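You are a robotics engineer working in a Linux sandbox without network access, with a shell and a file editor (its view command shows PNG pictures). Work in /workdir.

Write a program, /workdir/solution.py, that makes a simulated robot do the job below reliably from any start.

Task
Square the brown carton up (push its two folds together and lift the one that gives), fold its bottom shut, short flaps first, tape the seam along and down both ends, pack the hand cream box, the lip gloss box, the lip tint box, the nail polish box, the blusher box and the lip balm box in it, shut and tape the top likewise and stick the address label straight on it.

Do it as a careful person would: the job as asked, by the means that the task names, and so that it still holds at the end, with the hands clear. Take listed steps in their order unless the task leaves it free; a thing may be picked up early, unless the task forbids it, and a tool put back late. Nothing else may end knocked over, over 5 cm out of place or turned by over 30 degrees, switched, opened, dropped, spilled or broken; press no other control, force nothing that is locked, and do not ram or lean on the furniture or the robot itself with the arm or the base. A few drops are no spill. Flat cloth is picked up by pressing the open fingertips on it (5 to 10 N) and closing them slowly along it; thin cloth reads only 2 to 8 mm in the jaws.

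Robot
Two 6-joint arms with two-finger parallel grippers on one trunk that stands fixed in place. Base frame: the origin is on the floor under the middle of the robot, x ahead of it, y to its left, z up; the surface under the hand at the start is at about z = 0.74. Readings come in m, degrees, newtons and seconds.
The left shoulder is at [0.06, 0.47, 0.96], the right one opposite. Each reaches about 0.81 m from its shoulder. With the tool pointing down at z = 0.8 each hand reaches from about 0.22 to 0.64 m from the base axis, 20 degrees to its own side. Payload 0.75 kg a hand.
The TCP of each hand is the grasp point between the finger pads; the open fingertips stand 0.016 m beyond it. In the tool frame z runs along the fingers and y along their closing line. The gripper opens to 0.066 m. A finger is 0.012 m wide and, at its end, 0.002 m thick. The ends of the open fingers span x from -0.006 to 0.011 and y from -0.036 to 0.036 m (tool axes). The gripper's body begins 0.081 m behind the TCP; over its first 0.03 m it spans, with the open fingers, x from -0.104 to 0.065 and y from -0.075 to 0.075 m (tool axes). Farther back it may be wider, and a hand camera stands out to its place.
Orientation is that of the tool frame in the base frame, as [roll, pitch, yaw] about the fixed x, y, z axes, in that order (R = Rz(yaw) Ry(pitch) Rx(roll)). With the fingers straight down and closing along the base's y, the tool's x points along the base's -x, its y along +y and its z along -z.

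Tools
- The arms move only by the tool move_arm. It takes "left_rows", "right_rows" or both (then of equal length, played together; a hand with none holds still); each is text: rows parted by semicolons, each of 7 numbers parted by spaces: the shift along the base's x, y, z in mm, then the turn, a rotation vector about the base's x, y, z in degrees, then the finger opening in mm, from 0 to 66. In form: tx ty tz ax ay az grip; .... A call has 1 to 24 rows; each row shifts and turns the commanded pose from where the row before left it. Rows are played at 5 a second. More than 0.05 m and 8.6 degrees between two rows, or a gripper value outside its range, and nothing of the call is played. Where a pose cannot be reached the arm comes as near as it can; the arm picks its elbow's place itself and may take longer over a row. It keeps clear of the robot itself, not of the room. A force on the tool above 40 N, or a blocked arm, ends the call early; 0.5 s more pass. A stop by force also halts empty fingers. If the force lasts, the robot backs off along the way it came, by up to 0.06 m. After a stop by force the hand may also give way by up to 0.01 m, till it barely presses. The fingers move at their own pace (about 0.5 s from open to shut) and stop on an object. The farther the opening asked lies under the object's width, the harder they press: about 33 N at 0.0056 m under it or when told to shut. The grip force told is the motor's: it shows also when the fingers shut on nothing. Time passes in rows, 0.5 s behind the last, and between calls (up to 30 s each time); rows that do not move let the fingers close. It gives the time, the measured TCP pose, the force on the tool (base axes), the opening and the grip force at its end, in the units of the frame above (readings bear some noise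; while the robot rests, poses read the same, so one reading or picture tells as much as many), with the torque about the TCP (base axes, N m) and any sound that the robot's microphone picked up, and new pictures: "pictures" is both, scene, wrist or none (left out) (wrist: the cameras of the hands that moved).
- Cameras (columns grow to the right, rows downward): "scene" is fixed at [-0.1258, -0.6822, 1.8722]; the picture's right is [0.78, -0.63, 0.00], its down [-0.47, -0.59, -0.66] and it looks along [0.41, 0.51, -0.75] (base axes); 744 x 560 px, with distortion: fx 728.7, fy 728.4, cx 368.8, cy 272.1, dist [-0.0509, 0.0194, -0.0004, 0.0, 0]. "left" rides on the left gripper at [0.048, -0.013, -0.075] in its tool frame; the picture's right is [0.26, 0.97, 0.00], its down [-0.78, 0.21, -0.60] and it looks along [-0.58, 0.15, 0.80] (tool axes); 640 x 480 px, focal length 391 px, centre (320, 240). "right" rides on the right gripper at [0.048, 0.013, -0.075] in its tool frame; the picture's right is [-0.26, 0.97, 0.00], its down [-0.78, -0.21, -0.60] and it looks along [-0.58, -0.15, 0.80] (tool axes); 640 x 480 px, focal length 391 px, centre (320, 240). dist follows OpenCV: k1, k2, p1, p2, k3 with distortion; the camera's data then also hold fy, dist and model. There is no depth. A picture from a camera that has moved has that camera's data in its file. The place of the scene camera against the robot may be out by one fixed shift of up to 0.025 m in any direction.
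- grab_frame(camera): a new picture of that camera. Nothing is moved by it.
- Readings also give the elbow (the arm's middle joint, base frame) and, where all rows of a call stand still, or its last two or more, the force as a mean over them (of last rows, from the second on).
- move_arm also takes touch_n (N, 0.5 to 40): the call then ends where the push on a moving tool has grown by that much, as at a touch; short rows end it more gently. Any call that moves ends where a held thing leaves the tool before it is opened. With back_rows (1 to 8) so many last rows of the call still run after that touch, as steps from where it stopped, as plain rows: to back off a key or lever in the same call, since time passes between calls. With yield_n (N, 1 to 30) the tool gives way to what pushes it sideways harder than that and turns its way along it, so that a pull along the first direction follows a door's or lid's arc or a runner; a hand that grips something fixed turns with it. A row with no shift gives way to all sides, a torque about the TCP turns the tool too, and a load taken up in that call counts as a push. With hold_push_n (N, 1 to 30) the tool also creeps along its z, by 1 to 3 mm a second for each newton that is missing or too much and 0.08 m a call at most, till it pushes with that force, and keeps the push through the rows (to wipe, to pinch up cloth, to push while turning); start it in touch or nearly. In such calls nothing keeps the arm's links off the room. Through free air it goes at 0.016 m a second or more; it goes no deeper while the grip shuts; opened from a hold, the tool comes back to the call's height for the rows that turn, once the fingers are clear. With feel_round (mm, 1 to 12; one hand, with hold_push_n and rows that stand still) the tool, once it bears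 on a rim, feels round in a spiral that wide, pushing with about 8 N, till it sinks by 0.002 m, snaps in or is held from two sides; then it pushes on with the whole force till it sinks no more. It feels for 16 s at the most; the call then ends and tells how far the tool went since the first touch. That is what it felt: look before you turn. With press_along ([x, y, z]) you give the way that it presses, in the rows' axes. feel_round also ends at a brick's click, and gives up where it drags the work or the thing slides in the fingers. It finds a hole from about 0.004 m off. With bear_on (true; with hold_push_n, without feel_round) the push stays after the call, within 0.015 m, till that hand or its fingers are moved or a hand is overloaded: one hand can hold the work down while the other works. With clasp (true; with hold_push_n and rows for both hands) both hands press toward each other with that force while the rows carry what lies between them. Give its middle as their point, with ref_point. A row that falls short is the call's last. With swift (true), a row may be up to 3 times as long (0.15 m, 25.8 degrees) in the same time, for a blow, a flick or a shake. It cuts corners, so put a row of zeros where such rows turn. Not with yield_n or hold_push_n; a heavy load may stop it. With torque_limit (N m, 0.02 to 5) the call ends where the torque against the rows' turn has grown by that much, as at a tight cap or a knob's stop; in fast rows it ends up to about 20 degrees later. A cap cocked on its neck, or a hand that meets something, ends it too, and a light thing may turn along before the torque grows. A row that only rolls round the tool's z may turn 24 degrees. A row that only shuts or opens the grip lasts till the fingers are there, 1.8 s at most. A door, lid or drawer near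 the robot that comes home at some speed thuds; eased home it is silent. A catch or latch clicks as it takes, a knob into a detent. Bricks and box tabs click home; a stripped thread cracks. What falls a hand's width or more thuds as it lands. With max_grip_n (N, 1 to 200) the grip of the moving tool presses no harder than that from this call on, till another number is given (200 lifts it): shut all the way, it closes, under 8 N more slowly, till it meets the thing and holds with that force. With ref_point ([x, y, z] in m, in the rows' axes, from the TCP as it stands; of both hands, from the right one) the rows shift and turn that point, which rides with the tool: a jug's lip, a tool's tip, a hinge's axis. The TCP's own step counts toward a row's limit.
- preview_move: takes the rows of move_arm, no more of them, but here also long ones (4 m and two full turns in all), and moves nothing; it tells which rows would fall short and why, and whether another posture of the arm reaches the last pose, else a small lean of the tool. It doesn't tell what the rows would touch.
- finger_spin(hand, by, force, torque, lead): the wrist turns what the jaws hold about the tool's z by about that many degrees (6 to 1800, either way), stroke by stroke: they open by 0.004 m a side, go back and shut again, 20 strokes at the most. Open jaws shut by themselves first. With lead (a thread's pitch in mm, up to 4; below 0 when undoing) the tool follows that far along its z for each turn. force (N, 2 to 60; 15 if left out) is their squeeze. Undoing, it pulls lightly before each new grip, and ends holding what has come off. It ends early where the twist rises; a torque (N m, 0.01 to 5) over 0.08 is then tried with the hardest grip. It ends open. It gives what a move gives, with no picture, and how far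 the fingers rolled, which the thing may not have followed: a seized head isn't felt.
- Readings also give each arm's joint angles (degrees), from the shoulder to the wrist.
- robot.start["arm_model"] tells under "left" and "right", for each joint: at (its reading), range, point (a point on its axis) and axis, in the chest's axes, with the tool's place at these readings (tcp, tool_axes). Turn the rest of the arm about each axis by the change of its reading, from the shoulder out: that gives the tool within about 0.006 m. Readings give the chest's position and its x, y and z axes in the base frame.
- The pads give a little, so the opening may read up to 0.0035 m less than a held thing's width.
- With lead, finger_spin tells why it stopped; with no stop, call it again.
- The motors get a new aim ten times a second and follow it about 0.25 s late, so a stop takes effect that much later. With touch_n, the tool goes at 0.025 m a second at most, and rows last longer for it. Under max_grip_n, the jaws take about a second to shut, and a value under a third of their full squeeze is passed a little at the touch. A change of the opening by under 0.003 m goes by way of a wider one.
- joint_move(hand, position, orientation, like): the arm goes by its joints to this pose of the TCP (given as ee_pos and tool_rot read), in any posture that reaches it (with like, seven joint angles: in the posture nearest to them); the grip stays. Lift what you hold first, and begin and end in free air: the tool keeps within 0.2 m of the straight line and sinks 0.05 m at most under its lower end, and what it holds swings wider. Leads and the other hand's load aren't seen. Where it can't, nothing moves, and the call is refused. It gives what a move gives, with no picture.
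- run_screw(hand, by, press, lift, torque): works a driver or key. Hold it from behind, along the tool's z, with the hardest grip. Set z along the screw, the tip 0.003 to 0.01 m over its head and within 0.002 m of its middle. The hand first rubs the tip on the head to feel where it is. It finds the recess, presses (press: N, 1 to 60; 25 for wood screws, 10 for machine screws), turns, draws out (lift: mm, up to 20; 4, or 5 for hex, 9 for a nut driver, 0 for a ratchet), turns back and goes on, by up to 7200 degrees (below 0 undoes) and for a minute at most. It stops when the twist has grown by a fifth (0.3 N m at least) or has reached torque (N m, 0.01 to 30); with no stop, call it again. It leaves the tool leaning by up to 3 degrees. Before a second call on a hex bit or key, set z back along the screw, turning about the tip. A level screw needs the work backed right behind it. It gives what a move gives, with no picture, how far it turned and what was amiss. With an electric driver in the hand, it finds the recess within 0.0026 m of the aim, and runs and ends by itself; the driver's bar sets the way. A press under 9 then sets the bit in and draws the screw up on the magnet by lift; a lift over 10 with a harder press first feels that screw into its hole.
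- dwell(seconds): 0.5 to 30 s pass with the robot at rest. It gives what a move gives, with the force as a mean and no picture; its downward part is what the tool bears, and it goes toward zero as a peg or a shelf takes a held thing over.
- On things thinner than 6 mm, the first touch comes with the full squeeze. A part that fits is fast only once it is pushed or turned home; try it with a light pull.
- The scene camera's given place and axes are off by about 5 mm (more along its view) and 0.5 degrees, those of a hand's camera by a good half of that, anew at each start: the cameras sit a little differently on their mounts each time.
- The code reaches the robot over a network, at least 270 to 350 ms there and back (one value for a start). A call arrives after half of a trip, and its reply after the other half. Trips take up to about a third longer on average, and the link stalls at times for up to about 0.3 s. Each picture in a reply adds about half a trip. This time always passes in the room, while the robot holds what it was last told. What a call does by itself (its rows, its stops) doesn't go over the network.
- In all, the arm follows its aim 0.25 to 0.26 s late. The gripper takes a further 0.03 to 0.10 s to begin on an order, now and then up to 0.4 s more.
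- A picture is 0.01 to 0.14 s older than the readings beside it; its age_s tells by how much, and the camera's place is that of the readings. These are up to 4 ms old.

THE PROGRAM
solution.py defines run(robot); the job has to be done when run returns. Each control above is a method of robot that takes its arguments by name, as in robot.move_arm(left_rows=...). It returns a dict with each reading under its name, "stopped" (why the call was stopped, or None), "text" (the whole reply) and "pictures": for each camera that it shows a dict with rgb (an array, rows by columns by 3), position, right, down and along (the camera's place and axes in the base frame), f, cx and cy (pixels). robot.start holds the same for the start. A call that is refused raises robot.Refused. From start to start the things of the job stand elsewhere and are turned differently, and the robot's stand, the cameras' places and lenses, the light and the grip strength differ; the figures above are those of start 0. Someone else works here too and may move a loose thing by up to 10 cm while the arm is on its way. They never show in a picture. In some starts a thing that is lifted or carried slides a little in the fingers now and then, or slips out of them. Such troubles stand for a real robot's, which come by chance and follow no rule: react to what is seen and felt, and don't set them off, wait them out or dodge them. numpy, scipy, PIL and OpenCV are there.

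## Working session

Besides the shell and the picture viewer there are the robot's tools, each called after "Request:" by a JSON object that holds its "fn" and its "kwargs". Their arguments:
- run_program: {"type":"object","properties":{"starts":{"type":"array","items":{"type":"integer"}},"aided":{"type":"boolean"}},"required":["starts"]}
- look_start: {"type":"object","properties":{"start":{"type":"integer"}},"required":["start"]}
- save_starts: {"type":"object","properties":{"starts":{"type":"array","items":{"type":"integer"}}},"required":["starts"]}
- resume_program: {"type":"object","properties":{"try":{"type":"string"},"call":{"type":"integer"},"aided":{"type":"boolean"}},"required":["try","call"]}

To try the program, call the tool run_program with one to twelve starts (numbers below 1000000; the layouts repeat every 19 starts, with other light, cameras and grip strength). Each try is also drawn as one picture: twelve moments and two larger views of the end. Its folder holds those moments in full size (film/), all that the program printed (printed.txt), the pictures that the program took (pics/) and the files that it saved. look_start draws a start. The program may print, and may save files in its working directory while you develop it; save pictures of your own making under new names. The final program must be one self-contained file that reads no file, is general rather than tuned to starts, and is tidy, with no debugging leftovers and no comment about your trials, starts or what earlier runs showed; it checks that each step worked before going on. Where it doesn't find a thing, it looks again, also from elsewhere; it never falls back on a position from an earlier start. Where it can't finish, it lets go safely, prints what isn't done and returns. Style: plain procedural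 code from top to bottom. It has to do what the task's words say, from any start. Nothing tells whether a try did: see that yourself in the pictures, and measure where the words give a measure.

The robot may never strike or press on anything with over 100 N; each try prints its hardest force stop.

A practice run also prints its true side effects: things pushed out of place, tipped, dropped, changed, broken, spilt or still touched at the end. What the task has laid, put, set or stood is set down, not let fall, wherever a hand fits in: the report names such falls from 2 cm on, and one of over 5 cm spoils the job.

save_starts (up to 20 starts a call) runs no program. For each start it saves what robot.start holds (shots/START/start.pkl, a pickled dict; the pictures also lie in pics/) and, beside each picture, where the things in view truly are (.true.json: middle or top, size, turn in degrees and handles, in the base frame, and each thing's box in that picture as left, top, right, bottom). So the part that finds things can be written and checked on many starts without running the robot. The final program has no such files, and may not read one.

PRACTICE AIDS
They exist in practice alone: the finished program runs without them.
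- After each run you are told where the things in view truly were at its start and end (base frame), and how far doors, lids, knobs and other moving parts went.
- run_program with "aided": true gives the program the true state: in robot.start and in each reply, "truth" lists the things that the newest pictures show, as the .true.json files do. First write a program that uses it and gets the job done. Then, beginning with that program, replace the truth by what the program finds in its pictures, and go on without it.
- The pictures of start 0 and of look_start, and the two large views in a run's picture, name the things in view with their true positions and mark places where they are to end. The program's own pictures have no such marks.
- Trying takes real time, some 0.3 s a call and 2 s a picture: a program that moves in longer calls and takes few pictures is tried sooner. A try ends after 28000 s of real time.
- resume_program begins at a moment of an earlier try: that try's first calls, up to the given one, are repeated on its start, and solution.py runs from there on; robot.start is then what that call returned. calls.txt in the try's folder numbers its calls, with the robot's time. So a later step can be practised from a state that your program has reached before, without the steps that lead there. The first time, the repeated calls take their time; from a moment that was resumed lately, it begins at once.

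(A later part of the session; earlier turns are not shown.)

```bash
cd /workdir/dev; wc -l *.py; cat i_tape.py
```

```text
   361 a_base.py
   323 b_vision.py
   240 c_plan.py
    34 cal1.py
    28 cal2.py
     8 crop.py
    86 d_edges.py
    20 e1.py
    27 e2.py
    25 e3.py
    75 e_survey.py
    66 f_see.py
  2614 final_v1.py
    25 fit1.py
     8 fit1b.py
     9 fit1c.py
    16 fit2.py
   260 g_handle.py
    12 gq.py
   243 h_square.py
   353 i_tape.py
   212 j_pack.py
    98 k_label.py
    19 kin0.py
   256 l_things.py
    15 lay.py
    16 lib0.py
   112 lib1.py
    41 m_job.py
    65 mock.py
    18 mont.py
    27 off.py
     9 ov1.py
     5 ov2.py
    10 ov3.py
     6 shrink.py
    10 t1.py
    11 t2.py
    14 tips.py
     5 tq.py
    64 vis.py
    38 vt.py
    24 x1.py
    19 x10.py
    16 x11.py
    27 x12.py
    24 x13.py
    18 x14.py
     8 x15.py
    12 x16.py
     9 x17.py
    21 x18.py
     6 x19.py
    23 x2.py
    16 x20.py
    14 x21.py
    20 x22.py
    16 x23.py
    12 x24.py
    28 x25.py
    33 x26.py
    10 x27.py
     4 x28.py
     7 x29.py
    23 x3.py
    16 x30.py
    36 x31.py
    37 x32.py
    38 x33.py
     9 x34.py
     9 x35.py
    22 x36.py
    13 x37.py
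    22 x38.py
    24 x4.py
     1 x40.py
     1 x41.py
    18 x5.py
    18 x6.py
    35 x7.py
    26 x8.py
    17 x9.py
   234 y_dev.py
    11 z1.py
    19 z10.py
    20 z11.py
    21 z12.py
     5 z13.py
    11 z14.py
    25 z2.py
     9 z20.py
    16 z21.py
    11 z22.py
    14 z23.py
    11 z3.py
    14 z30.py
    23 z31.py
     8 z32.py
    10 z33.py
    15 z34.py
    23 z35.py
     3 z36.py
     5 z37.py
     9 z38.py
     7 z39.py
    14 z4.py
    18 z40.py
    12 z41.py
    14 z42.py
    21 z43.py
    17 z44.py
     9 z5.py
    16 z6.py
    24 z7.py
    15 z8.py
    12 z9.py
    16 z_g1.py
    20 z_g2.py
    28 z_k.py
    17 z_sag.py
    26 z_t1.py
    14 z_t2.py
  7433 total


# ---------------------------------------------------------------- the tape gun

# In the gun's axes: x from the handle to the roller, z from the side plate to the roll.
ROLLER, ROLL, HANDLE = vec(0.1415, -0.0505, 0), vec(0.037, 0.0085, 0), vec(-0.040, -0.017, 0)
ROLLER_RADIUS, HANDLE_WIDTH, GUN_WEIGHT = 0.012, 0.023, 4.5
GUN_BALLS = np.array([[*ROLLER[:2], 0.012, 0.02], [*ROLLER[:2], -0.012, 0.02], [*ROLL, 0.06], [0.105, -0.03, 0, 0.03],
                      [-0.14, -0.017, 0, 0.022], [-0.1, -0.017, 0, 0.022]])


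def gun_blocks(at, axes):
    """Boxes round the handle, the roll and the head of the gun as it lies."""
    parts = (((-0.088, -0.017, 0), (0.065, 0.016, 0.016)), (ROLL, (0.054, 0.054, 0.03)),
             ((0.115, -0.03, 0), (0.04, 0.035, 0.03)))
    return joined([block(at + axes @ centre, bearing(axes[:, 0]), half) for centre, half in parts])


def gun_hold(pitch):
    """The tool's pose in the gun's axes, when the gun has swung down between the fingertips by an angle."""
    R = tool(vec(np.sin(pitch), 0, -np.cos(pitch)), x=EX)
    return tip_pose(HANDLE - 0.012 * EZ, R, (0.003, 0, TIP - 0.003))


def hold_gun(hold):
    S["hold"] = hold
    S["held"]["right"] = np.column_stack([(GUN_BALLS[:, :3] - hold[0]) @ hold[1], GUN_BALLS[:, 3]])


def gun_way(at, axes):
    """The right hand's way from the gun's handle up to where the gun hangs beside the carton.

    Where the wrist cannot roll far enough, the fingers turn the gun a little as they shut."""
    hold, up = gun_hold(rad(8)), vec(0.38, -0.26, 1.06)
    for slew in rad(np.arange(0, -26, -2.5)):
        R = rot_z(slew) @ axes
        grasp = at + axes @ HANDLE + R @ (hold[0] - HANDLE), R @ hold[1]
        way = [grasp, shifted(grasp, 0.06 * EZ + 0.01 * R[:, 0]), shifted(grasp, 0.15 * EZ + 0.04 * R[:, 0]),
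               (up, grasp[1])]
        if track_through("right", way) is not None:
            return way + [(up, tool(-EZ, x=heading(rad(a)))) for a in (-60, -140)]
    raise Unfinished("the tape gun lies out of reach")


def take_gun():
    """Lift the gun by its handle; in a light grip its head swings down until the handle rests on the gripper."""
    for _ in range(4):
        see_gun()
        way = gun_way(*S["gun"])
        enter({"right": [shifted(way[0], 0.09 * EZ)]}, {"right": 0.066}, pictures="wrist")
        score, gun = find_gun([snap("right")], S["gun"])
        if score < 0.3 or norm(gun[0] - S["gun"][0]) > 0.012:
            continue
        move({"right": way[:1]}, 0.06, {"right": 0.05}, rest=1)
        set_grip("right", 0, max_grip_n=23)
        if holds("right", HANDLE_WIDTH):
            del S["things"]["gun"]
            S["source"]["right"], S["push"]["right"] = way, GUN_WEIGHT * EZ
            move({"right": way[1:3]}, 0.06)
            if holds("right", HANDLE_WIDTH):
                hold_gun(gun_hold(rad(42)))
                move({"right": way[3:]}, 0.12)
            if holds("right", HANDLE_WIDTH):
                return set_grip("right", 0, 0, max_grip_n=200)
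        let_go("right")
    raise Unfinished("the tape gun cannot be picked up")


def put_gun_back():
    """Set the gun's head down first, and lower the handle until it lies on its side."""
    way = S["source"]["right"]
    move({"right": way[:1:-1]}, 0.12, rest=1)
    trim("right")
    move({"right": way[1:2]}, 0.05)
    relax()
    move({"right": way[:1]}, 0.04, rest=1)
    S["things"]["gun"] = gun_blocks(*S["gun"])
    let_go("right", 0.05, 0.09)


def gun_pose(roller, seam, lean, hold=None):
    """The tool's pose for a place of the roller, with the handle leaning along the way it is drawn.

    A gun that has hardly swung down in the fingers is held aslant, to keep the wrist bent."""
    hold = hold or S["hold"]
    slant = min(0, np.arctan2(hold[1][0, 2], -hold[1][2, 2]) - rad(34))
    x, y = -EZ * np.cos(lean) - seam * np.sin(lean), EZ * np.sin(lean) - seam * np.cos(lean)
    axes = np.column_stack([x, y, np.cross(x, y)]) @ rot_y(slant)
    return roller + axes @ (hold[0] - ROLLER), axes @ hold[1]


def lid(box):
    """The middle of the shut flaps' upper face, the direction of the seam, and the one across it to the far side."""
    seam = long_axis(box)
    return box["at"] + EZ * (DEEP + BOARD) / 2, seam, np.cross(seam, EZ)


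def straddle(box, along):
    """The left hand's way down on both long flaps, one finger on each."""
    top, seam, _ = lid(box)
    R = tool(-EZ * np.cos(rad(35)) - seam * np.sin(rad(35)), x=seam)
    return [tip_pose(top + seam * along + EZ * up, R, (0.008, 0, TIP)) for up in (0.075, 0.03, 0.0)]


def beside_seam(box):
    """The left hand's way down on the far flap alone, leaning away from the gun's way."""
    top, seam, far = lid(box)
    R = tool(-EZ * np.cos(rad(50)) - unit(far + 0.1 * seam) * np.sin(rad(50)), x=0.3 * seam - far)
    point = top + 0.06 * far + 0.02 * seam
    return [tip_pose(point + by, R, (-0.002, 0, TIP)) for by in (0.035 * EZ + 0.05 * seam + 0.02 * far, 0.02 * EZ, 0)]


def roll(along, up, lean, forward=0.0, down=0.0, speed=0.03, rest=0):
    """Take the roller to a place by the seam, pushing as told. Returns how far it is off, along and up.

    At the end of the arm's reach the gun leans a little less."""
    top, seam, _ = lid(S["box"])
    S["push"]["right"] = forward * seam + (GUN_WEIGHT - down) * EZ
    poses = [gun_pose(top + seam * along + EZ * up, seam, rad(lean - less)) for less in range(13 if lean > 35 else 1)]
    move({"right": [min(poses, key=lambda pose: max(norm(to_wrist("right", pose)), REACH))]}, speed, rest=rest)
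    if width("right") < HANDLE_WIDTH / 2:
        let_go("right")
        raise Unfinished("the tape gun has slipped out of the hand")
    (p, R), (p0, R0) = where("right"), aim("right")
    arm = (ROLLER - S["hold"][0]) @ S["hold"][1]
    miss = p + R @ arm - p0 - R0 @ arm
    return miss @ seam, miss[2]


END = OUTER[0] + ROLLER_RADIUS
# The roller's way: along the seam, height above the lid, lean of the gun.
TAPE_WAY = ((-END - 0.035, -0.02, 0), (-END - 0.02, -0.032, -3), (-END, 0.024, 0), (-0.03, 0.012, 10),
            (0.04, 0.012, 25), (0.09, 0.012, 50), (0.112, 0.012, 56), (END, -0.04, 50), (END + 0.005, -0.072, 48),
            (END, -0.072, 26), (0.15, -0.06, 26), (0.15, 0.04, 25))


def placed(box, place, seam):
    return dict(box, at=vec(*place[:2], box["at"][2]), R=rot_z(wrap(seam - bearing(long_axis(box)))) @ box["R"])


def taping_room(box, least=-0.01):
    """How much room the carton has on the table, and the hands have for taping it; -1 if it is under the least."""
    top, seam, _ = lid(box)
    ground = np.vstack([rim(top, bearing(seam), OUTER[[0, 2]]), rim(top, bearing(seam), (END + 0.018, 0.03))])
    room = min(room_for(ground), (top + OUTER[0] * seam)[0] - 0.27)
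    way = [gun_pose(top + seam * along + EZ * up, seam, rad(lean), gun_hold(rad(50))) for along, up, lean in TAPE_WAY]
    for paths, step in (({"right": way}, 0.2), ({"left": beside_seam(box)}, 0.03),
                        ({"left": straddle(box, 0.075)}, 0.03)):
        if room < least:
            return -1.0
        room = min(room, merit(paths, leave_out=("carton", "gun"), step=step))
    return room


def taping_place():
    """The place and the heading of the seam at which the gun can be drawn over the carton best, and the room there.

    A place is worth less if it won't do when the carton ends a little off it."""
    def drawback(place):
        return 0.005 * abs(place[1] - rad(150)) + 0.02 * norm(place[0][:2] - (0.38, 0))

    def room_at(at, seam, least):
        return taping_room(placed(sheared(S["box"], np.pi / 2), at, seam), least)

    places = sorted(((vec(x, y, TABLE), rad(seam)) for x in np.arange(0.34, 0.425, 0.015)
                     for y in np.arange(-0.09, 0.08, 0.012) for seam in range(138, 167, 4)), key=drawback)
    best, room = places[0], -0.03
    for at, seam in places:
        least = room + drawback((at, seam)) - drawback(best)
        if least < 0.015:
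            there = min(room_at(at, seam, least), 0.015)
            for shift, slew in ((0.006 * EY, -4), (0.005 * EX, 3)):
                if there > least and room_at(at + shift, seam + rad(slew), -0.004) < -0.004:
                    there -= 0.007
            if there > least:
                best, room = (at, seam), there
    return best, room


def press_to_wall(along, up, lean, side):
    """Press the roller on an end wall; the gun twists in the fingers, and the aim follows it."""
    for force in (3, 8, 8):
        along = side * max(side * (along + roll(along, up, lean, -side * force, rest=2)[0]), END - 0.028)
    return along


def see_hold():
    """Measure how the gun hangs in the fingers, by the left hand's camera."""
    top, seam, _ = lid(S["box"])
    score, hold = find_hold([snap("left")])
    if score < 0.3:
        gun = top - 0.15 * seam + 0.1 * EZ
        score, hold = find_hold(look({"left": (gun + 0.3 * seam + 0.12 * EZ, gun)}))
    if score < 0.2:
        raise Unfinished("the tape gun is not to be seen in the hand")
    hold_gun(hold)


def tape_up_first_wall():
    """Press the tape's end on the wall, roll it up and bring the roller down on the lid. Returns its height there."""
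    droop = -roll(-END - 0.02, -0.032, -3, rest=1)[1]
    along = press_to_wall(-END, -0.032 + droop, -3, -1)
    for up in (-0.018, -0.003):
        roll(along, up + droop, -3, 8)
    along = roll(-END, droop, -3, 2, rest=1)[0]
    roll(along - END, 0.024 + droop, 0)
    roll(along - 0.08, 0.024 + droop, 0)
    up = ROLLER_RADIUS + roll(along - 0.08, ROLLER_RADIUS, 0, 0, 10, rest=1)[1]
    roll(-0.03, up, 10, 0, 10)
    return up


def tape_down_last_wall():
    """Roll the tape round the rim and down the wall, and tip the gun until its blade cuts it."""
    S["heard"] = ""
    roll(END, -0.002, 56, 0, 2)
    along = press_to_wall(END, -0.002, 56, 1)
    roll(along, -0.02, 54, -8)
    droop = min(-roll(along, -0.034, 50, -8)[1], 0.008)
    roll(END + 0.005, -0.036, 50)
    for off, lean in ((0.004, 48), (0.004, 40), (0.004, 33), (0.004, 26), (-0.004, 26), (-0.008, 20)):
        if "snap" not in S["heard"]:
            roll(END + off, droop - 0.072, lean)
    roll(0.15, -0.06, 26, speed=0.06)
    roll(0.15, 0.04, 25, speed=0.08)


def draw_tape():
    """Hold the long flaps shut, and draw the tape up one end wall, along the seam and down the other."""
    box = S["box"]
    top, seam, far = lid(box)
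    move({"right": [gun_pose(top - seam * 0.16 - far * 0.12 + 0.02 * EZ, seam, 0.1),
                    gun_pose(top - seam * 0.15 - 0.02 * EZ, seam, 0)]}, 0.12, rest=1)
    trim("right")
    way = straddle(box, 0.075)
    enter({"left": way}, {"left": 0.066}, pictures="wrist")
    see_hold()
    if norm(aim("left")[0] - way[0][0]) > 0.01:
        enter({"left": way})
    for pose, force in zip(way[1:], (5, 14)):
        S["push"]["left"] = -force * EZ
        move({"left": [pose]}, 0.06)
    box["flaps"][upper_flaps(box)[1]] = np.pi / 2
    up = tape_up_first_wall()
    S["push"]["left"], way = np.zeros(3), beside_seam(box)
    move({"left": [shifted(aim("left"), 0.03 * EZ + 0.02 * seam)]}, 0.08)
    move({"left": way[:2]}, 0.08, {"left": 0})
    S["push"]["left"] = -16 * EZ
    move({"left": way[2:]}, 0.04, rest=2)
    for along, _, lean in TAPE_WAY[4:7]:
        roll(along, up, lean, 0, 10)
    tape_down_last_wall()
    S["push"]["left"] = np.zeros(3)
    move({"left": [shifted(aim("left"), 0.06 * EZ - 0.04 * aim("left")[1][:, 2])]})
    park("left")
    move({"right": [gun_pose(top + seam * 0.12 - far * 0.03 + EZ * 0.05, seam, rad(15)),
                    gun_pose(top - seam * 0.05 - far * 0.12 + EZ * 0.05, seam, 0.1)]}, 0.12)


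def taped(shot, middles, across):
    """At which of some places a face of the carton is much browner than at its sides, or hidden."""
    pixels = project(shot["camera"], middles[:, None] + np.outer((-0.055, -0.008, 0.008, 0.055), across))
    warm, hidden = sample(shot["warm"], pixels), sample(S["fingers"][shot["name"]], pixels[:, 1], 1.0) > 0
    bare = np.nanmedian(warm[:, [0, 3]]) if np.isfinite(warm[:, [0, 3]]).any() else 0.0
    return hidden | (warm[:, 1:3].min(1) > bare + 0.12)


def tape_shows():
    """Whether the tape is seen along the seam and down both ends. Glare may hide it from one side."""
    top, seam, far = lid(S["box"])
    on_seam, on_ends = np.zeros(24, bool), []
    for h in HANDS:
        end = SIDE[h] * seam
        shot, = look({h: (top + 0.24 * end + 0.09 * SIDE[h] * far + 0.12 * EZ, top + 0.08 * end - 0.02 * EZ)})
        on_seam |= taped(shot, top + np.outer(np.linspace(-0.095, 0.095, 24), seam), far)
        on_ends.append(taped(shot, top + OUTER[0] * end - np.outer(np.linspace(0.006, 0.028, 8), EZ), far))
    return on_seam.mean() > 0.8 and min(map(np.mean, on_ends)) > 0.6


def tape_seam():
    """Tape the upper seam, and once more if the first strip falls short."""
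    short, long = upper_flaps(S["box"])
    for _ in range(2):
        park("left")
        take_gun()
        draw_tape()
        put_gun_back()
        S["box"]["flaps"][short + long] = np.pi / 2
        see_box(shears=(-3, 0, 3))
        if tape_shows():
            return
        see_box(long)
        place_for_taping()
    raise Unfinished("the tape does not hold the seam")


def place_for_taping(enough=0.006):
    """Shove the carton to where the gun can be drawn over it, unless it has enough room already.

    Each further shove aims a little beyond the place, by what the one before fell short."""
    if taping_room(S["box"]) > enough:
        return
    (place, seam), wanted = taping_place()
    beyond, slew = np.zeros(3), 0.0
    for attempt in range(5):
        if taping_room(S["box"]) > min(wanted - 0.005 - 0.002 * attempt, enough):
            return
        shove(place + beyond, seam + slew)
        see_box()
        beyond += np.clip(place - S["box"]["at"], -0.004, 0.004) * (1, 1, 0)
        slew += np.clip(wrap(seam - bearing(long_axis(S["box"]))), -rad(2.5), rad(2.5))


def shut_upper_end():
    """Fold the short flaps and then the long ones, each pair again if it springs back too far.

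    A short flap that stands up a little would jam the long ones."""
    short, long = upper_flaps(S["box"])
    for least in (80, 80, 77, 77, 74, 70):
        flaps = S["box"]["flaps"]
        if flaps[short].min() < rad(least) and flaps[long].max() < rad(25):
            if abs(long_axis(S["box"])[0]) > 0.5:
                shove(bench(), rad(90))
                see_box()
            fold_short_flaps()
            see_box(short + long, (-3, 0, 3) if upside_down(S["box"]) else (0,))
        if S["box"]["flaps"][short].min() > rad(least) or S["box"]["flaps"][long].max() > rad(25):
            place_for_taping()
            fold_long_flaps()
            see_box(long)
            if S["box"]["flaps"][long].min() > rad(least - 44):
                return place_for_taping(-0.004)
            see_box(short)
    raise Unfinished("the flaps do not stay down")


def turn_over():
    """Turn the carton with the taped bottom onto its side, and then upright."""
    for _ in range(4):
        box, start = S["box"], bench() + 0.03 * EX
        if not upside_down(box):
            break
        if abs(long_axis(box)[0]) > 0.25 or norm((box["at"] - start)[:2]) > 0.03:
            shove(start, rad(90))
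            see_box()
        else:
            tumble(bench())
            over = resting(dict(S["box"], R=turn(EY * np.pi / 2) @ S["box"]["R"]))
            see_box(others=[box, over])
    if upside_down(S["box"]):
        raise Unfinished("the carton does not turn over")
    if not standing(S["box"]):
        stand_on_bench()
```

```bash
cd /workdir/dev; cat g_handle.py
```

```text
# ---------------------------------------------------------------- moving the carton with both hands

SPRING, CREASE = rad(50), (0.32, 0.16)
OUTER = vec(LONG / 2 + BOARD, DEEP / 2, SHORT / 2 + BOARD)


def box_boards(box):
    """The twelve boards of a carton given by its middle, axes, shear and flap angles."""
    up = vec(np.cos(box["shear"]), 0, np.sin(box["shear"]))
    return boards(box["at"] - box["R"] @ up * SHORT / 2, box["R"], box["shear"], box["flaps"])


def box_corners(box):
    centres, axes, halves = box_boards(box)
    signs = np.array([[a, b, c] for a in (-1, 1) for b in (-1, 1) for c in (-1, 1)])
    return (centres[:, None] + np.einsum("si,bi,bij->bsj", signs, halves, axes)).reshape(-1, 3)


def carried(pose, before, after):
    """A pose that moves along with the carton."""
    R = after["R"] @ before["R"].T
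    return after["at"] + R @ (pose[0] - before["at"]), R @ pose[1]


def long_axis(box):
    """The direction of the seam, pointing to the left."""
    return box["R"][:, 0] * np.sign(box["R"][1, 0])


def upside_down(box):
    return box["R"][2, 1] < -0.7


def standing(box):
    return abs(box["R"][2, 1]) > 0.7


def clasp_path(stations, hand, offset, lean, angle, flip, swivel, share):
    """A hand's way to an end wall of the carton, along with it through the stations, and off it again.

    The hand is swivelled off the wall's normal and follows a share of the carton's turn."""
    box = stations[0]
    normal = long_axis(box) * SIDE[hand]
    point, across = box["at"] + normal * OUTER[0] + offset, np.cross(EZ, long_axis(box))
    lean = across * np.cos(lean) + EZ * np.sin(lean)
    R = tool(-rot_z(swivel) @ normal * np.cos(angle) - lean * np.sin(angle), x=-flip * lean)
    way = [tip_pose(carried((point, R), box, s)[0], turn(share * turn_of(s["R"] @ box["R"].T)) @ R,
                    (0.003 - 0.005 * flip, 0, TIP)) for s in stations]
    last = stations[-1]["R"] @ box["R"].T @ normal
    return [shifted(way[0], 0.025 * normal + 0.02 * EZ)] + way + [shifted(way[-1], 0.02 * last + 0.02 * EZ)]


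def clasp(stations, offset, attitudes, opening, force):
    """Clasp the carton's end walls between the fingertips of both hands and take it through some poses."""
    stations, paths = [S["box"]] + stations, {}
    for h in HANDS:
        paths.update(best_of(({h: clasp_path(stations, h, offset, *a)} for a in attitudes), leave_out=("carton",)))
    enter(paths, {h: opening for h in HANDS})
    move({h: paths[h][1:2] for h in HANDS}, 0.05)
    for k, station in enumerate(stations):
        axis = station["R"] @ stations[0]["R"].T @ long_axis(stations[0])
        S["push"] = {h: -force * SIDE[h] * axis for h in HANDS}
        move({h: [paths[h][k + 1]] for h in HANDS}, 0.1, rest=0 if k else 2)
    relax()
    move({h: paths[h][-1:] for h in HANDS}, 0.05)
    S["box"] = resting(stations[-1])


def shove(place, seam):
    """Bring the standing carton to a place, with its seam along a heading. Open flaps are kept off the table."""
    box = S["box"]
    angle, lift = 1.08 * wrap(seam - bearing(long_axis(box))), 0.004 * upside_down(box)
    count = 1 + int(abs(angle) / rad(22))
    stations = [dict(box, R=rot_z(angle * k / count) @ box["R"],
                     at=box["at"] + (place - box["at"]) * (1, 1, 0) * k / count + lift * EZ)
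                for k in range(1, count + 1)]
    attitudes = [(np.pi / 2, rad(a), 1, angle / 2 + rad(off), 0)
                 for off in (0, -10, -20, -30, 10, -40, -50) for a in (55, 62, 70)]
    clasp(stations + [resting(stations[-1])], 0.022 * EZ, attitudes, 0.0, 4.0)


def tumble(place):
    """Turn the carton over by a quarter, its upper side away from the robot.

    Its own weight swings it round between the fingertips, so the hands turn less than it does."""
    box = S["box"]
    axis = long_axis(box)
    stations = []
    for share, gap in ((0, 0.008), (0.33, 0.012), (0.67, 0.012), (1, 0.012), (1, -0.002)):
        R = rot_z(share * wrap(np.pi / 2 - bearing(axis))) @ turn(axis * share * np.pi / 2) @ box["R"]
        stations.append(resting(dict(box, R=R, at=box["at"] + share * (place - box["at"])), gap))
    attitudes = [(rad(lean), rad(a), flip, 0, 0.88)
                 for flip in (1, -1) for a in (45, 35, 55) for lean in (90, 75, 60, 45)]
    clasp(stations, 0.038 * np.cross(EZ, axis), attitudes, 0.04, 5.0)


def hinge(box, flap):
    """A flap's hinge: its middle, and the directions along it, along the open flap and into the carton."""
    centres, axes, _ = box_boards(dict(box, flaps=np.zeros(8)))
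    along, out, inward = axes[4 + flap]
    return centres[4 + flap] - out * FLAP / 2, along, out, inward


def resting(box, gap=0.0):
    """The carton raised or lowered until its lowest corner is a gap above the table."""
    return dict(box, at=box["at"] + EZ * (TABLE + gap - box_corners(box)[:, 2].min()))


def stand_up(place, yaw):
    """Pinch the uppermost flap that faces the robot and stand the lying carton on its other end."""
    box = S["box"]
    flap = max(range(8), key=lambda k: hinge(box, k)[0][2] - hinge(box, k)[2][0])
    middle, along, out, inward = hinge(box, flap)
    axis = unit(np.cross(out, EZ))
    stations = []
    for share, gap in ((0.4, 0.004), (0.7, 0.01), (1, 0.015), (1, -0.003)):
        R = rot_z(share * wrap(yaw - bearing(axis))) @ turn(axis * share * np.pi / 2) @ box["R"]
        stations.append(resting(dict(box, R=R, at=box["at"] + share * (place - box["at"])), gap))
    candidates = []
    for pitch in rad([24, 32, 40]):
        for skew in rad([20, -20, 27, -27, 35, -35, 5, -5, 48, -48]):
            for h in sorted(HANDS, key=lambda h: -SIDE[h] * (middle[1] - 0.02)):
                for flip in (1, -1):
                    R = tool(along * np.sin(skew) - out * np.cos(skew), y=flip * inward)
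                    grasp, first = (tip_pose(middle + out * (FLAP - 0.024), turn(axis * a) @ R) for a in (0, pitch))
                    way = [shifted(first, -0.04 * first[1][:, 2]), first] + [carried(grasp, box, s) for s in stations]
                    candidates.append({h: way + [shifted(way[-1], -0.045 * way[-1][1][:, 2])]})
    paths = best_of(candidates, 0.012, leave_out=("carton",))
    (h, path), = paths.items()
    travel({h: ik(h, *path[0]), other_hand(h): parked(other_hand(h))}, {h: 0.05})
    move({h: path[1:2]}, 0.06)
    set_grip(h, 0)
    for pose in path[2:-1]:
        move({h: [pose]}, 0.1)
    set_grip(h, 0.05)
    move({h: path[-1:]}, 0.06)
    S["box"] = resting(stations[-1])


def upper_flaps(box):
    """The short and the long flaps at the end of the carton that is up."""
    first = 0 if upside_down(box) else 4
    return [first + 1, first + 3], [first, first + 2]


def on_flap(box, flap, angle, radius, face=1):
    """A point on the outer (1) or inner (-1) face of a flap that is folded in by an angle."""
    middle, _, out, inward = hinge(box, flap)
    c, s = np.cos(angle), np.sin(angle)
    return middle + radius * (out * c + inward * s) + face * BOARD / 2 * (out * s - inward * c)


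def flap_push(box, flap, angle, radius, face):
    """The force that it takes to hold a flap at an angle."""
    _, _, out, inward = hinge(box, flap)
    moment = CREASE[flap % 2] * face * np.clip(2 * face * (angle - box["flaps"][flap]) / SPRING, 0, 1)
    return (inward * np.cos(angle) - out * np.sin(angle)) * moment / radius


def flap_path(box, flap, hand, steps, face, slant, roll):
    """The closed fingers' way to a flap, along with it through steps of (angle, radius, lean), and off it."""
    _, along, _, inward = hinge(box, flap)
    sideways = along * np.copysign(1, along[1]) * SIDE[hand] * np.tan(slant)
    way = []
    for angle, radius, lean in steps:
        point = on_flap(box, flap, rad(angle), radius, face)
        if face > 0 > angle:
            point = on_flap(box, flap, rad(angle), FLAP) - (FLAP - radius) * EZ
        R = tool(inward * np.tan(rad(lean)) - EZ - sideways,
                 x=-inward if (flap % 2 == 1) == (face > 0) else inward) @ rot_z(roll)
        toward = face * (inward * np.cos(rad(angle)) - EZ * np.sin(rad(angle)))
        way.append(tip_pose(point, R, (0.003 + 0.005 * np.clip(4 * toward @ R[:, 0], -1, 1), 0, TIP)))
    back = [shifted(pose, 0.004 * EZ) for pose in way[-2:-5:-1]]
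    return [shifted(way[0], 0.05 * EZ)] + way + back + [shifted(back[-1], 0.07 * EZ - 0.02 * R[:, 2])]


def bend_pair(pair, steps, face, attitudes, seconds, order=None):
    """Bend two facing flaps at once, one with each hand, so that the light carton stays put.

    The order tells which step each of the two is at, move by move; without one they keep abreast.
    Inside the carton, a finger that its flap holds up is pressed down the harder."""
    box = S["box"]

    def best_ways(hand, flap):
        ways = [flap_path(box, flap, hand, steps, face, *rad(attitude)) for attitude in attitudes]
        return sorted(ways, key=lambda way: -min(merit({hand: way}, 0.0, ("carton",)), 0.008))[:5]

    candidates = []
    for left, right in (pair, pair[::-1]):
        if hinge(box, left)[0][1] > hinge(box, right)[0][1] - 0.1:
            ways = best_ways("left", left), best_ways("right", right)
            candidates += [(a + b, {"left": ways[0][a], "right": ways[1][b]}) for a in range(5) for b in range(5)]
    paths = best_of((paths for _, paths in sorted(candidates, key=lambda item: item[0])), 0.008,
                    opening=0.0, leave_out=("carton",))
    flaps = {h: min(pair, key=lambda k: norm(hinge(box, k)[0] - paths[h][1][0])) for h in HANDS}
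    enter(paths, {h: 0.0 for h in HANDS})
    harder = {h: 0.0 for h in HANDS}
    for numbers in order or [(k, k) for k in range(len(steps))]:
        at = {h: numbers[pair.index(flaps[h])] for h in HANDS}
        for h in HANDS:
            angle, radius, _ = steps[at[h]]
            harder[h] = np.clip(harder[h] + 1000 * lag(h)[2], 0, 12) * (angle > 100)
            S["push"][h] = flap_push(box, flaps[h], rad(angle), radius, face) - harder[h] * EZ
        move({h: [paths[h][at[h] + 1]] for h in HANDS}, 0.06)
        if max(norm(lag(h)) for h in HANDS) > 0.026:
            break
    else:
        call("dwell", seconds=seconds)
    relax()
    move({h: paths[h][len(steps) + 1:] for h in HANDS}, 0.08)
    box["flaps"][pair] = rad(steps[-1][0]) - face * SPRING


def lead_in(pair, lean):
    """Steps that gather two flaps from wherever they stand until they are upright."""
    first = deg(S["box"]["flaps"][pair].min()) - 24
    return [(angle, 0.056, lean) for angle in np.linspace(min(first, -15), 0, 2 + int(abs(first) / 35))]


def fold_short_flaps():
    """Push both short flaps in, and on past their place, so that they stay shut."""
    pair = upper_flaps(S["box"])[0]
    steps = [(20, 0.055, 35), (45, 0.052, 35), (70, 0.047, 35), (95, 0.04, 35),
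             (130, 0.025, 30), (148, 0.022, 25), (151, 0.022, 24)]
    bend_pair(pair, lead_in(pair, 35) + steps, 1, [(slant, 0) for slant in (0, 6, -6, 12, -12)], 12)


def raise_short_flaps():
    """Bend both short flaps back until they stay upright."""
    pair = upper_flaps(S["box"])[0]
    steps = [(20, 0.055, 35), (48, 0.052, 35)]
    bend_pair(pair, lead_in(pair, 35) + steps, 1, [(slant, 0) for slant in (0, 6, -6, 12, -12)], 5)


def fold_long_flaps():
    """Press both long flaps shut once; they spring half open again.

    Over the goods one short flap stands up a little, and the long flap that it points to
    would jam on its edge. That one waits upright until the other has pressed it down."""
    box = S["box"]
    short, pair = upper_flaps(box)
    steps, order = lead_in(pair, 30) + [(20, 0.056, 30), (45, 0.052, 30), (70, 0.048, 30), (92, 0.044, 30)], None
    if not upside_down(box):
        upright, last = len(steps) - 5, len(steps) - 1
        order = [(min(k, upright), k) for k in range(last + 1)] + [(k, last) for k in range(upright + 1, last + 1)]
        if box["flaps"][short[0]] < box["flaps"][short[1]] - rad(4):
            order = [numbers[::-1] for numbers in order]
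    attitudes = [(slant, roll) for roll in (0, -20, 20, -40, 40) for slant in (0, 15, 30)]
    bend_pair(pair, steps, 1, attitudes, 12, order)


def spread_pair(pair):
    """Bend two facing flaps outward, to make room for the hand. One that is partly out is kept that far ahead."""
    steps = [(angle, 0.058, 0) for angle in (20, 0, -30, -60, -90, -118)]
    ahead = [max(0, round(-deg(S["box"]["flaps"][flap]) / 30)) for flap in pair]
    order = [(0, 0)] + [tuple(min(k + a, len(steps) - 1) for a in ahead) for k in range(1, len(steps))]
    slants = (0, 10, -10, 20, -20) if pair[0] % 2 else (16, 20, 24, 28, 35)
    bend_pair(pair, steps, -1, [(slant, 0) for slant in slants], 8, order)
```

```bash
cd /workdir/dev; cat k_label.py m_job.py; ls ../runs/061_start95 ../runs/061_start95/film; cat ../runs/061_start95/printed.txt
```

```text
# ---------------------------------------------------------------- the label

LABEL = vec(0.114, 0.076)
LABEL_PINCH, LABEL_ASIDE = 0.038, 0.015


def label_pinch(point, along, pitch, skew):
    """The right hand's pose with the label's near end between its fingertips; the label runs along and down."""
    c, s = np.cos(rad(pitch)), np.sin(rad(pitch))
    ahead, up = along * c - EZ * s, along * s + EZ * c
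    return tip_pose(point, tool(ahead * np.cos(skew) + np.cross(EZ, along) * np.sin(skew), y=up))


def label_ways(skew):
    """The right hand's way to the label and off the feeder, and the one down to the carton and off it."""
    middle, along = S["label"][0], heading(S["label"][1])
    grasp = label_pinch(middle - LABEL_PINCH * along, along, 40, skew)
    top, seam, far = lid(S["box"])
    take = [shifted(grasp, up * EZ - back * along)
            for back, up in ((0.03, 0.03), (0.03, 0), (0, 0), (0.02, 0.02), (0.03, 0.12))]
    lay = [label_pinch(top - LABEL_ASIDE * far - back * seam + up * EZ, seam, 25, skew)
           for back, up in ((0.019, 0.13), (0.019, 0.06), (0.029, 0.035), (0.036, 0.012),
                            (0.076, 0.02), (0.126, 0.052))]
    return take, lay


def take_label(take):
    """Pinch the end of the label that juts out of the feeder and peel it off."""
    enter({"right": take}, {"right": 0.03})
    move({"right": take[1:2]}, 0.05, rest=1)
    trim("right")
    move({"right": take[2:3]}, 0.04, rest=1)
    set_grip("right", 0)
    move({"right": take[3:]}, 0.04)
    along = heading(S["label"][1])
    hang = along * np.cos(0.9) - EZ * np.sin(0.9)
    S["held"]["right"] = np.array([[*((hang * d + np.cross(EZ, along) * w) @ take[2][1] + TIP * EZ), 0.022]
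                                   for d in (0.02, 0.075) for w in (-0.02, 0.02)])


def label_in_hand(shot):
    """Whether a picture shows white paper hanging from the right hand's fingertips."""
    (p, R), (_, seam, far) = aim("right"), lid(S["box"])
    points = np.array([p + TIP * R[:, 2] + d * (seam * np.cos(0.7) - EZ * np.sin(0.7)) + w * far
                       for d in np.linspace(0.02, 0.07, 8) for w in (-0.015, 0, 0.015, 0.025)])
    pixels = project(shot["camera"], points)
    white = (abs(sample(shot["warm"], pixels, 1.0)) < 0.22) & (sample(shot["light"], pixels, 0.0) > 4.4)
    return white.mean() > 0.3


def fetch_label():
    """Bring the label over the carton, with the left hand ready beside it. Returns the right hand's way down."""
    _, seam, far = lid(S["box"])
    for _ in range(3):
        park("left")
        see_label()
        skew = max(rad([-40, -47, -54, -60, -32, -24]),
                   key=lambda a: min(0.015, *(merit({"right": way}, leave_out=("carton",)) for way in label_ways(a))))
        take, lay = label_ways(skew)
        take_label(take)
        enter({"right": lay})
        ready = shifted(straddle(S["box"], 0.09)[0], -LABEL_ASIDE * far)
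        enter({"left": [ready]}, {"left": 0.066}, pictures="wrist")
        if label_in_hand(snap("left")):
            return lay
        park("left")
        if not label_on_feeder():
            enter({"left": [ready]})
            return lay
        let_go("right")
    raise Unfinished("the label does not come off the feeder")


def stick_label():
    """Lay the label along the seam, far end first, and press it down from that end on."""
    top, seam, far = lid(S["box"])
    lay = fetch_label()
    press = [shifted(pose, -LABEL_ASIDE * far) for pose in straddle(S["box"], 0.04)]
    move({"right": lay[1:4]}, 0.03, rest=1)
    move({"left": press[:2]}, 0.06, {"left": 0.05})
    S["push"]["left"] = -8 * EZ
    move({"left": press[2:]}, 0.04, rest=2)
    set_grip("right", 0.012)
    S["held"]["right"] = np.zeros((0, 4))
    move({"right": lay[4:]}, 0.03, rest=1)
    for along in (-0.028, -0.056, -0.078, -0.098):
        relax()
        move({"left": [shifted(press[2], 0.015 * EZ + along * seam)]}, 0.06)
        S["push"]["left"] = -8 * EZ
        move({"left": [shifted(press[2], along * seam)]}, 0.04, rest=2)
    relax()
    move({"left": press[:1]}, 0.06)
    score, x = find_block(both_views(top), vec(*LABEL / 2, 0.0001), top[2] + 0.001, [top - LABEL_ASIDE * far], 0.03,
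                          bearing(seam) + rad(np.arange(-20, 21, 4)))
    if score < 0.25 or abs(wrap(x[2] - bearing(seam))) > rad(10):
        raise Unfinished("the label does not lie straight on the carton")


# ---------------------------------------------------------------- the job

def put_down_what_is_held():
    """Take the gun, or a box that is on its way, back to where it came from."""
    S["push"]["left"] = np.zeros(3)
    if "left" in S["source"]:
        way = S["source"]["left"]
        enter({"left": way[2:]})
        move({"left": way[1:2]}, 0.05, rest=1)
    let_go("left")
    if "right" in S["source"]:
        park("left")
        rise("right", 0.12)
        put_gun_back()
    let_go("right")


STEPS = (("find the carton", survey), ("find the goods, the gun and the label", see_things),
         ("square the carton", square_carton), ("fold the bottom", shut_upper_end), ("tape the bottom", tape_seam),
         ("turn the carton over", turn_over), ("pack the goods", pack_all), ("fold the top", shut_upper_end),
         ("tape the top", tape_seam), ("stick the label on", stick_label))


def run(robot):
    begin(robot)
    for k, (_, step) in enumerate(STEPS):
        try:
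            step()
        except (Unfinished, robot.Refused) as trouble:
            print("Stopped: %s. Not done: %s." % (trouble, "; ".join(words for words, _ in STEPS[k:])))
            try:
                put_down_what_is_held()
            except (Unfinished, robot.Refused) as trouble:
                print("The hands could not be emptied: %s." % trouble)
            break
    try:
        park(*HANDS)
    except (Unfinished, robot.Refused) as trouble:
        print("The hands are not parked: %s." % trouble)
../runs/061_start95:
calls.txt
film
film.png
pics
printed.txt
solution.py

../runs/061_start95/film:
00_0s.png
01_42s.png
02_96s.png
03_141s.png
04_201s.png
05_298s.png
06_376s.png
07_519s.png
08_717s.png
09_889s.png
10_1043s.png
11_1162s.png
Stopped: the left hand cannot reach [ 0.47 -0.11  0.87]. Not done: stick the label on.
```

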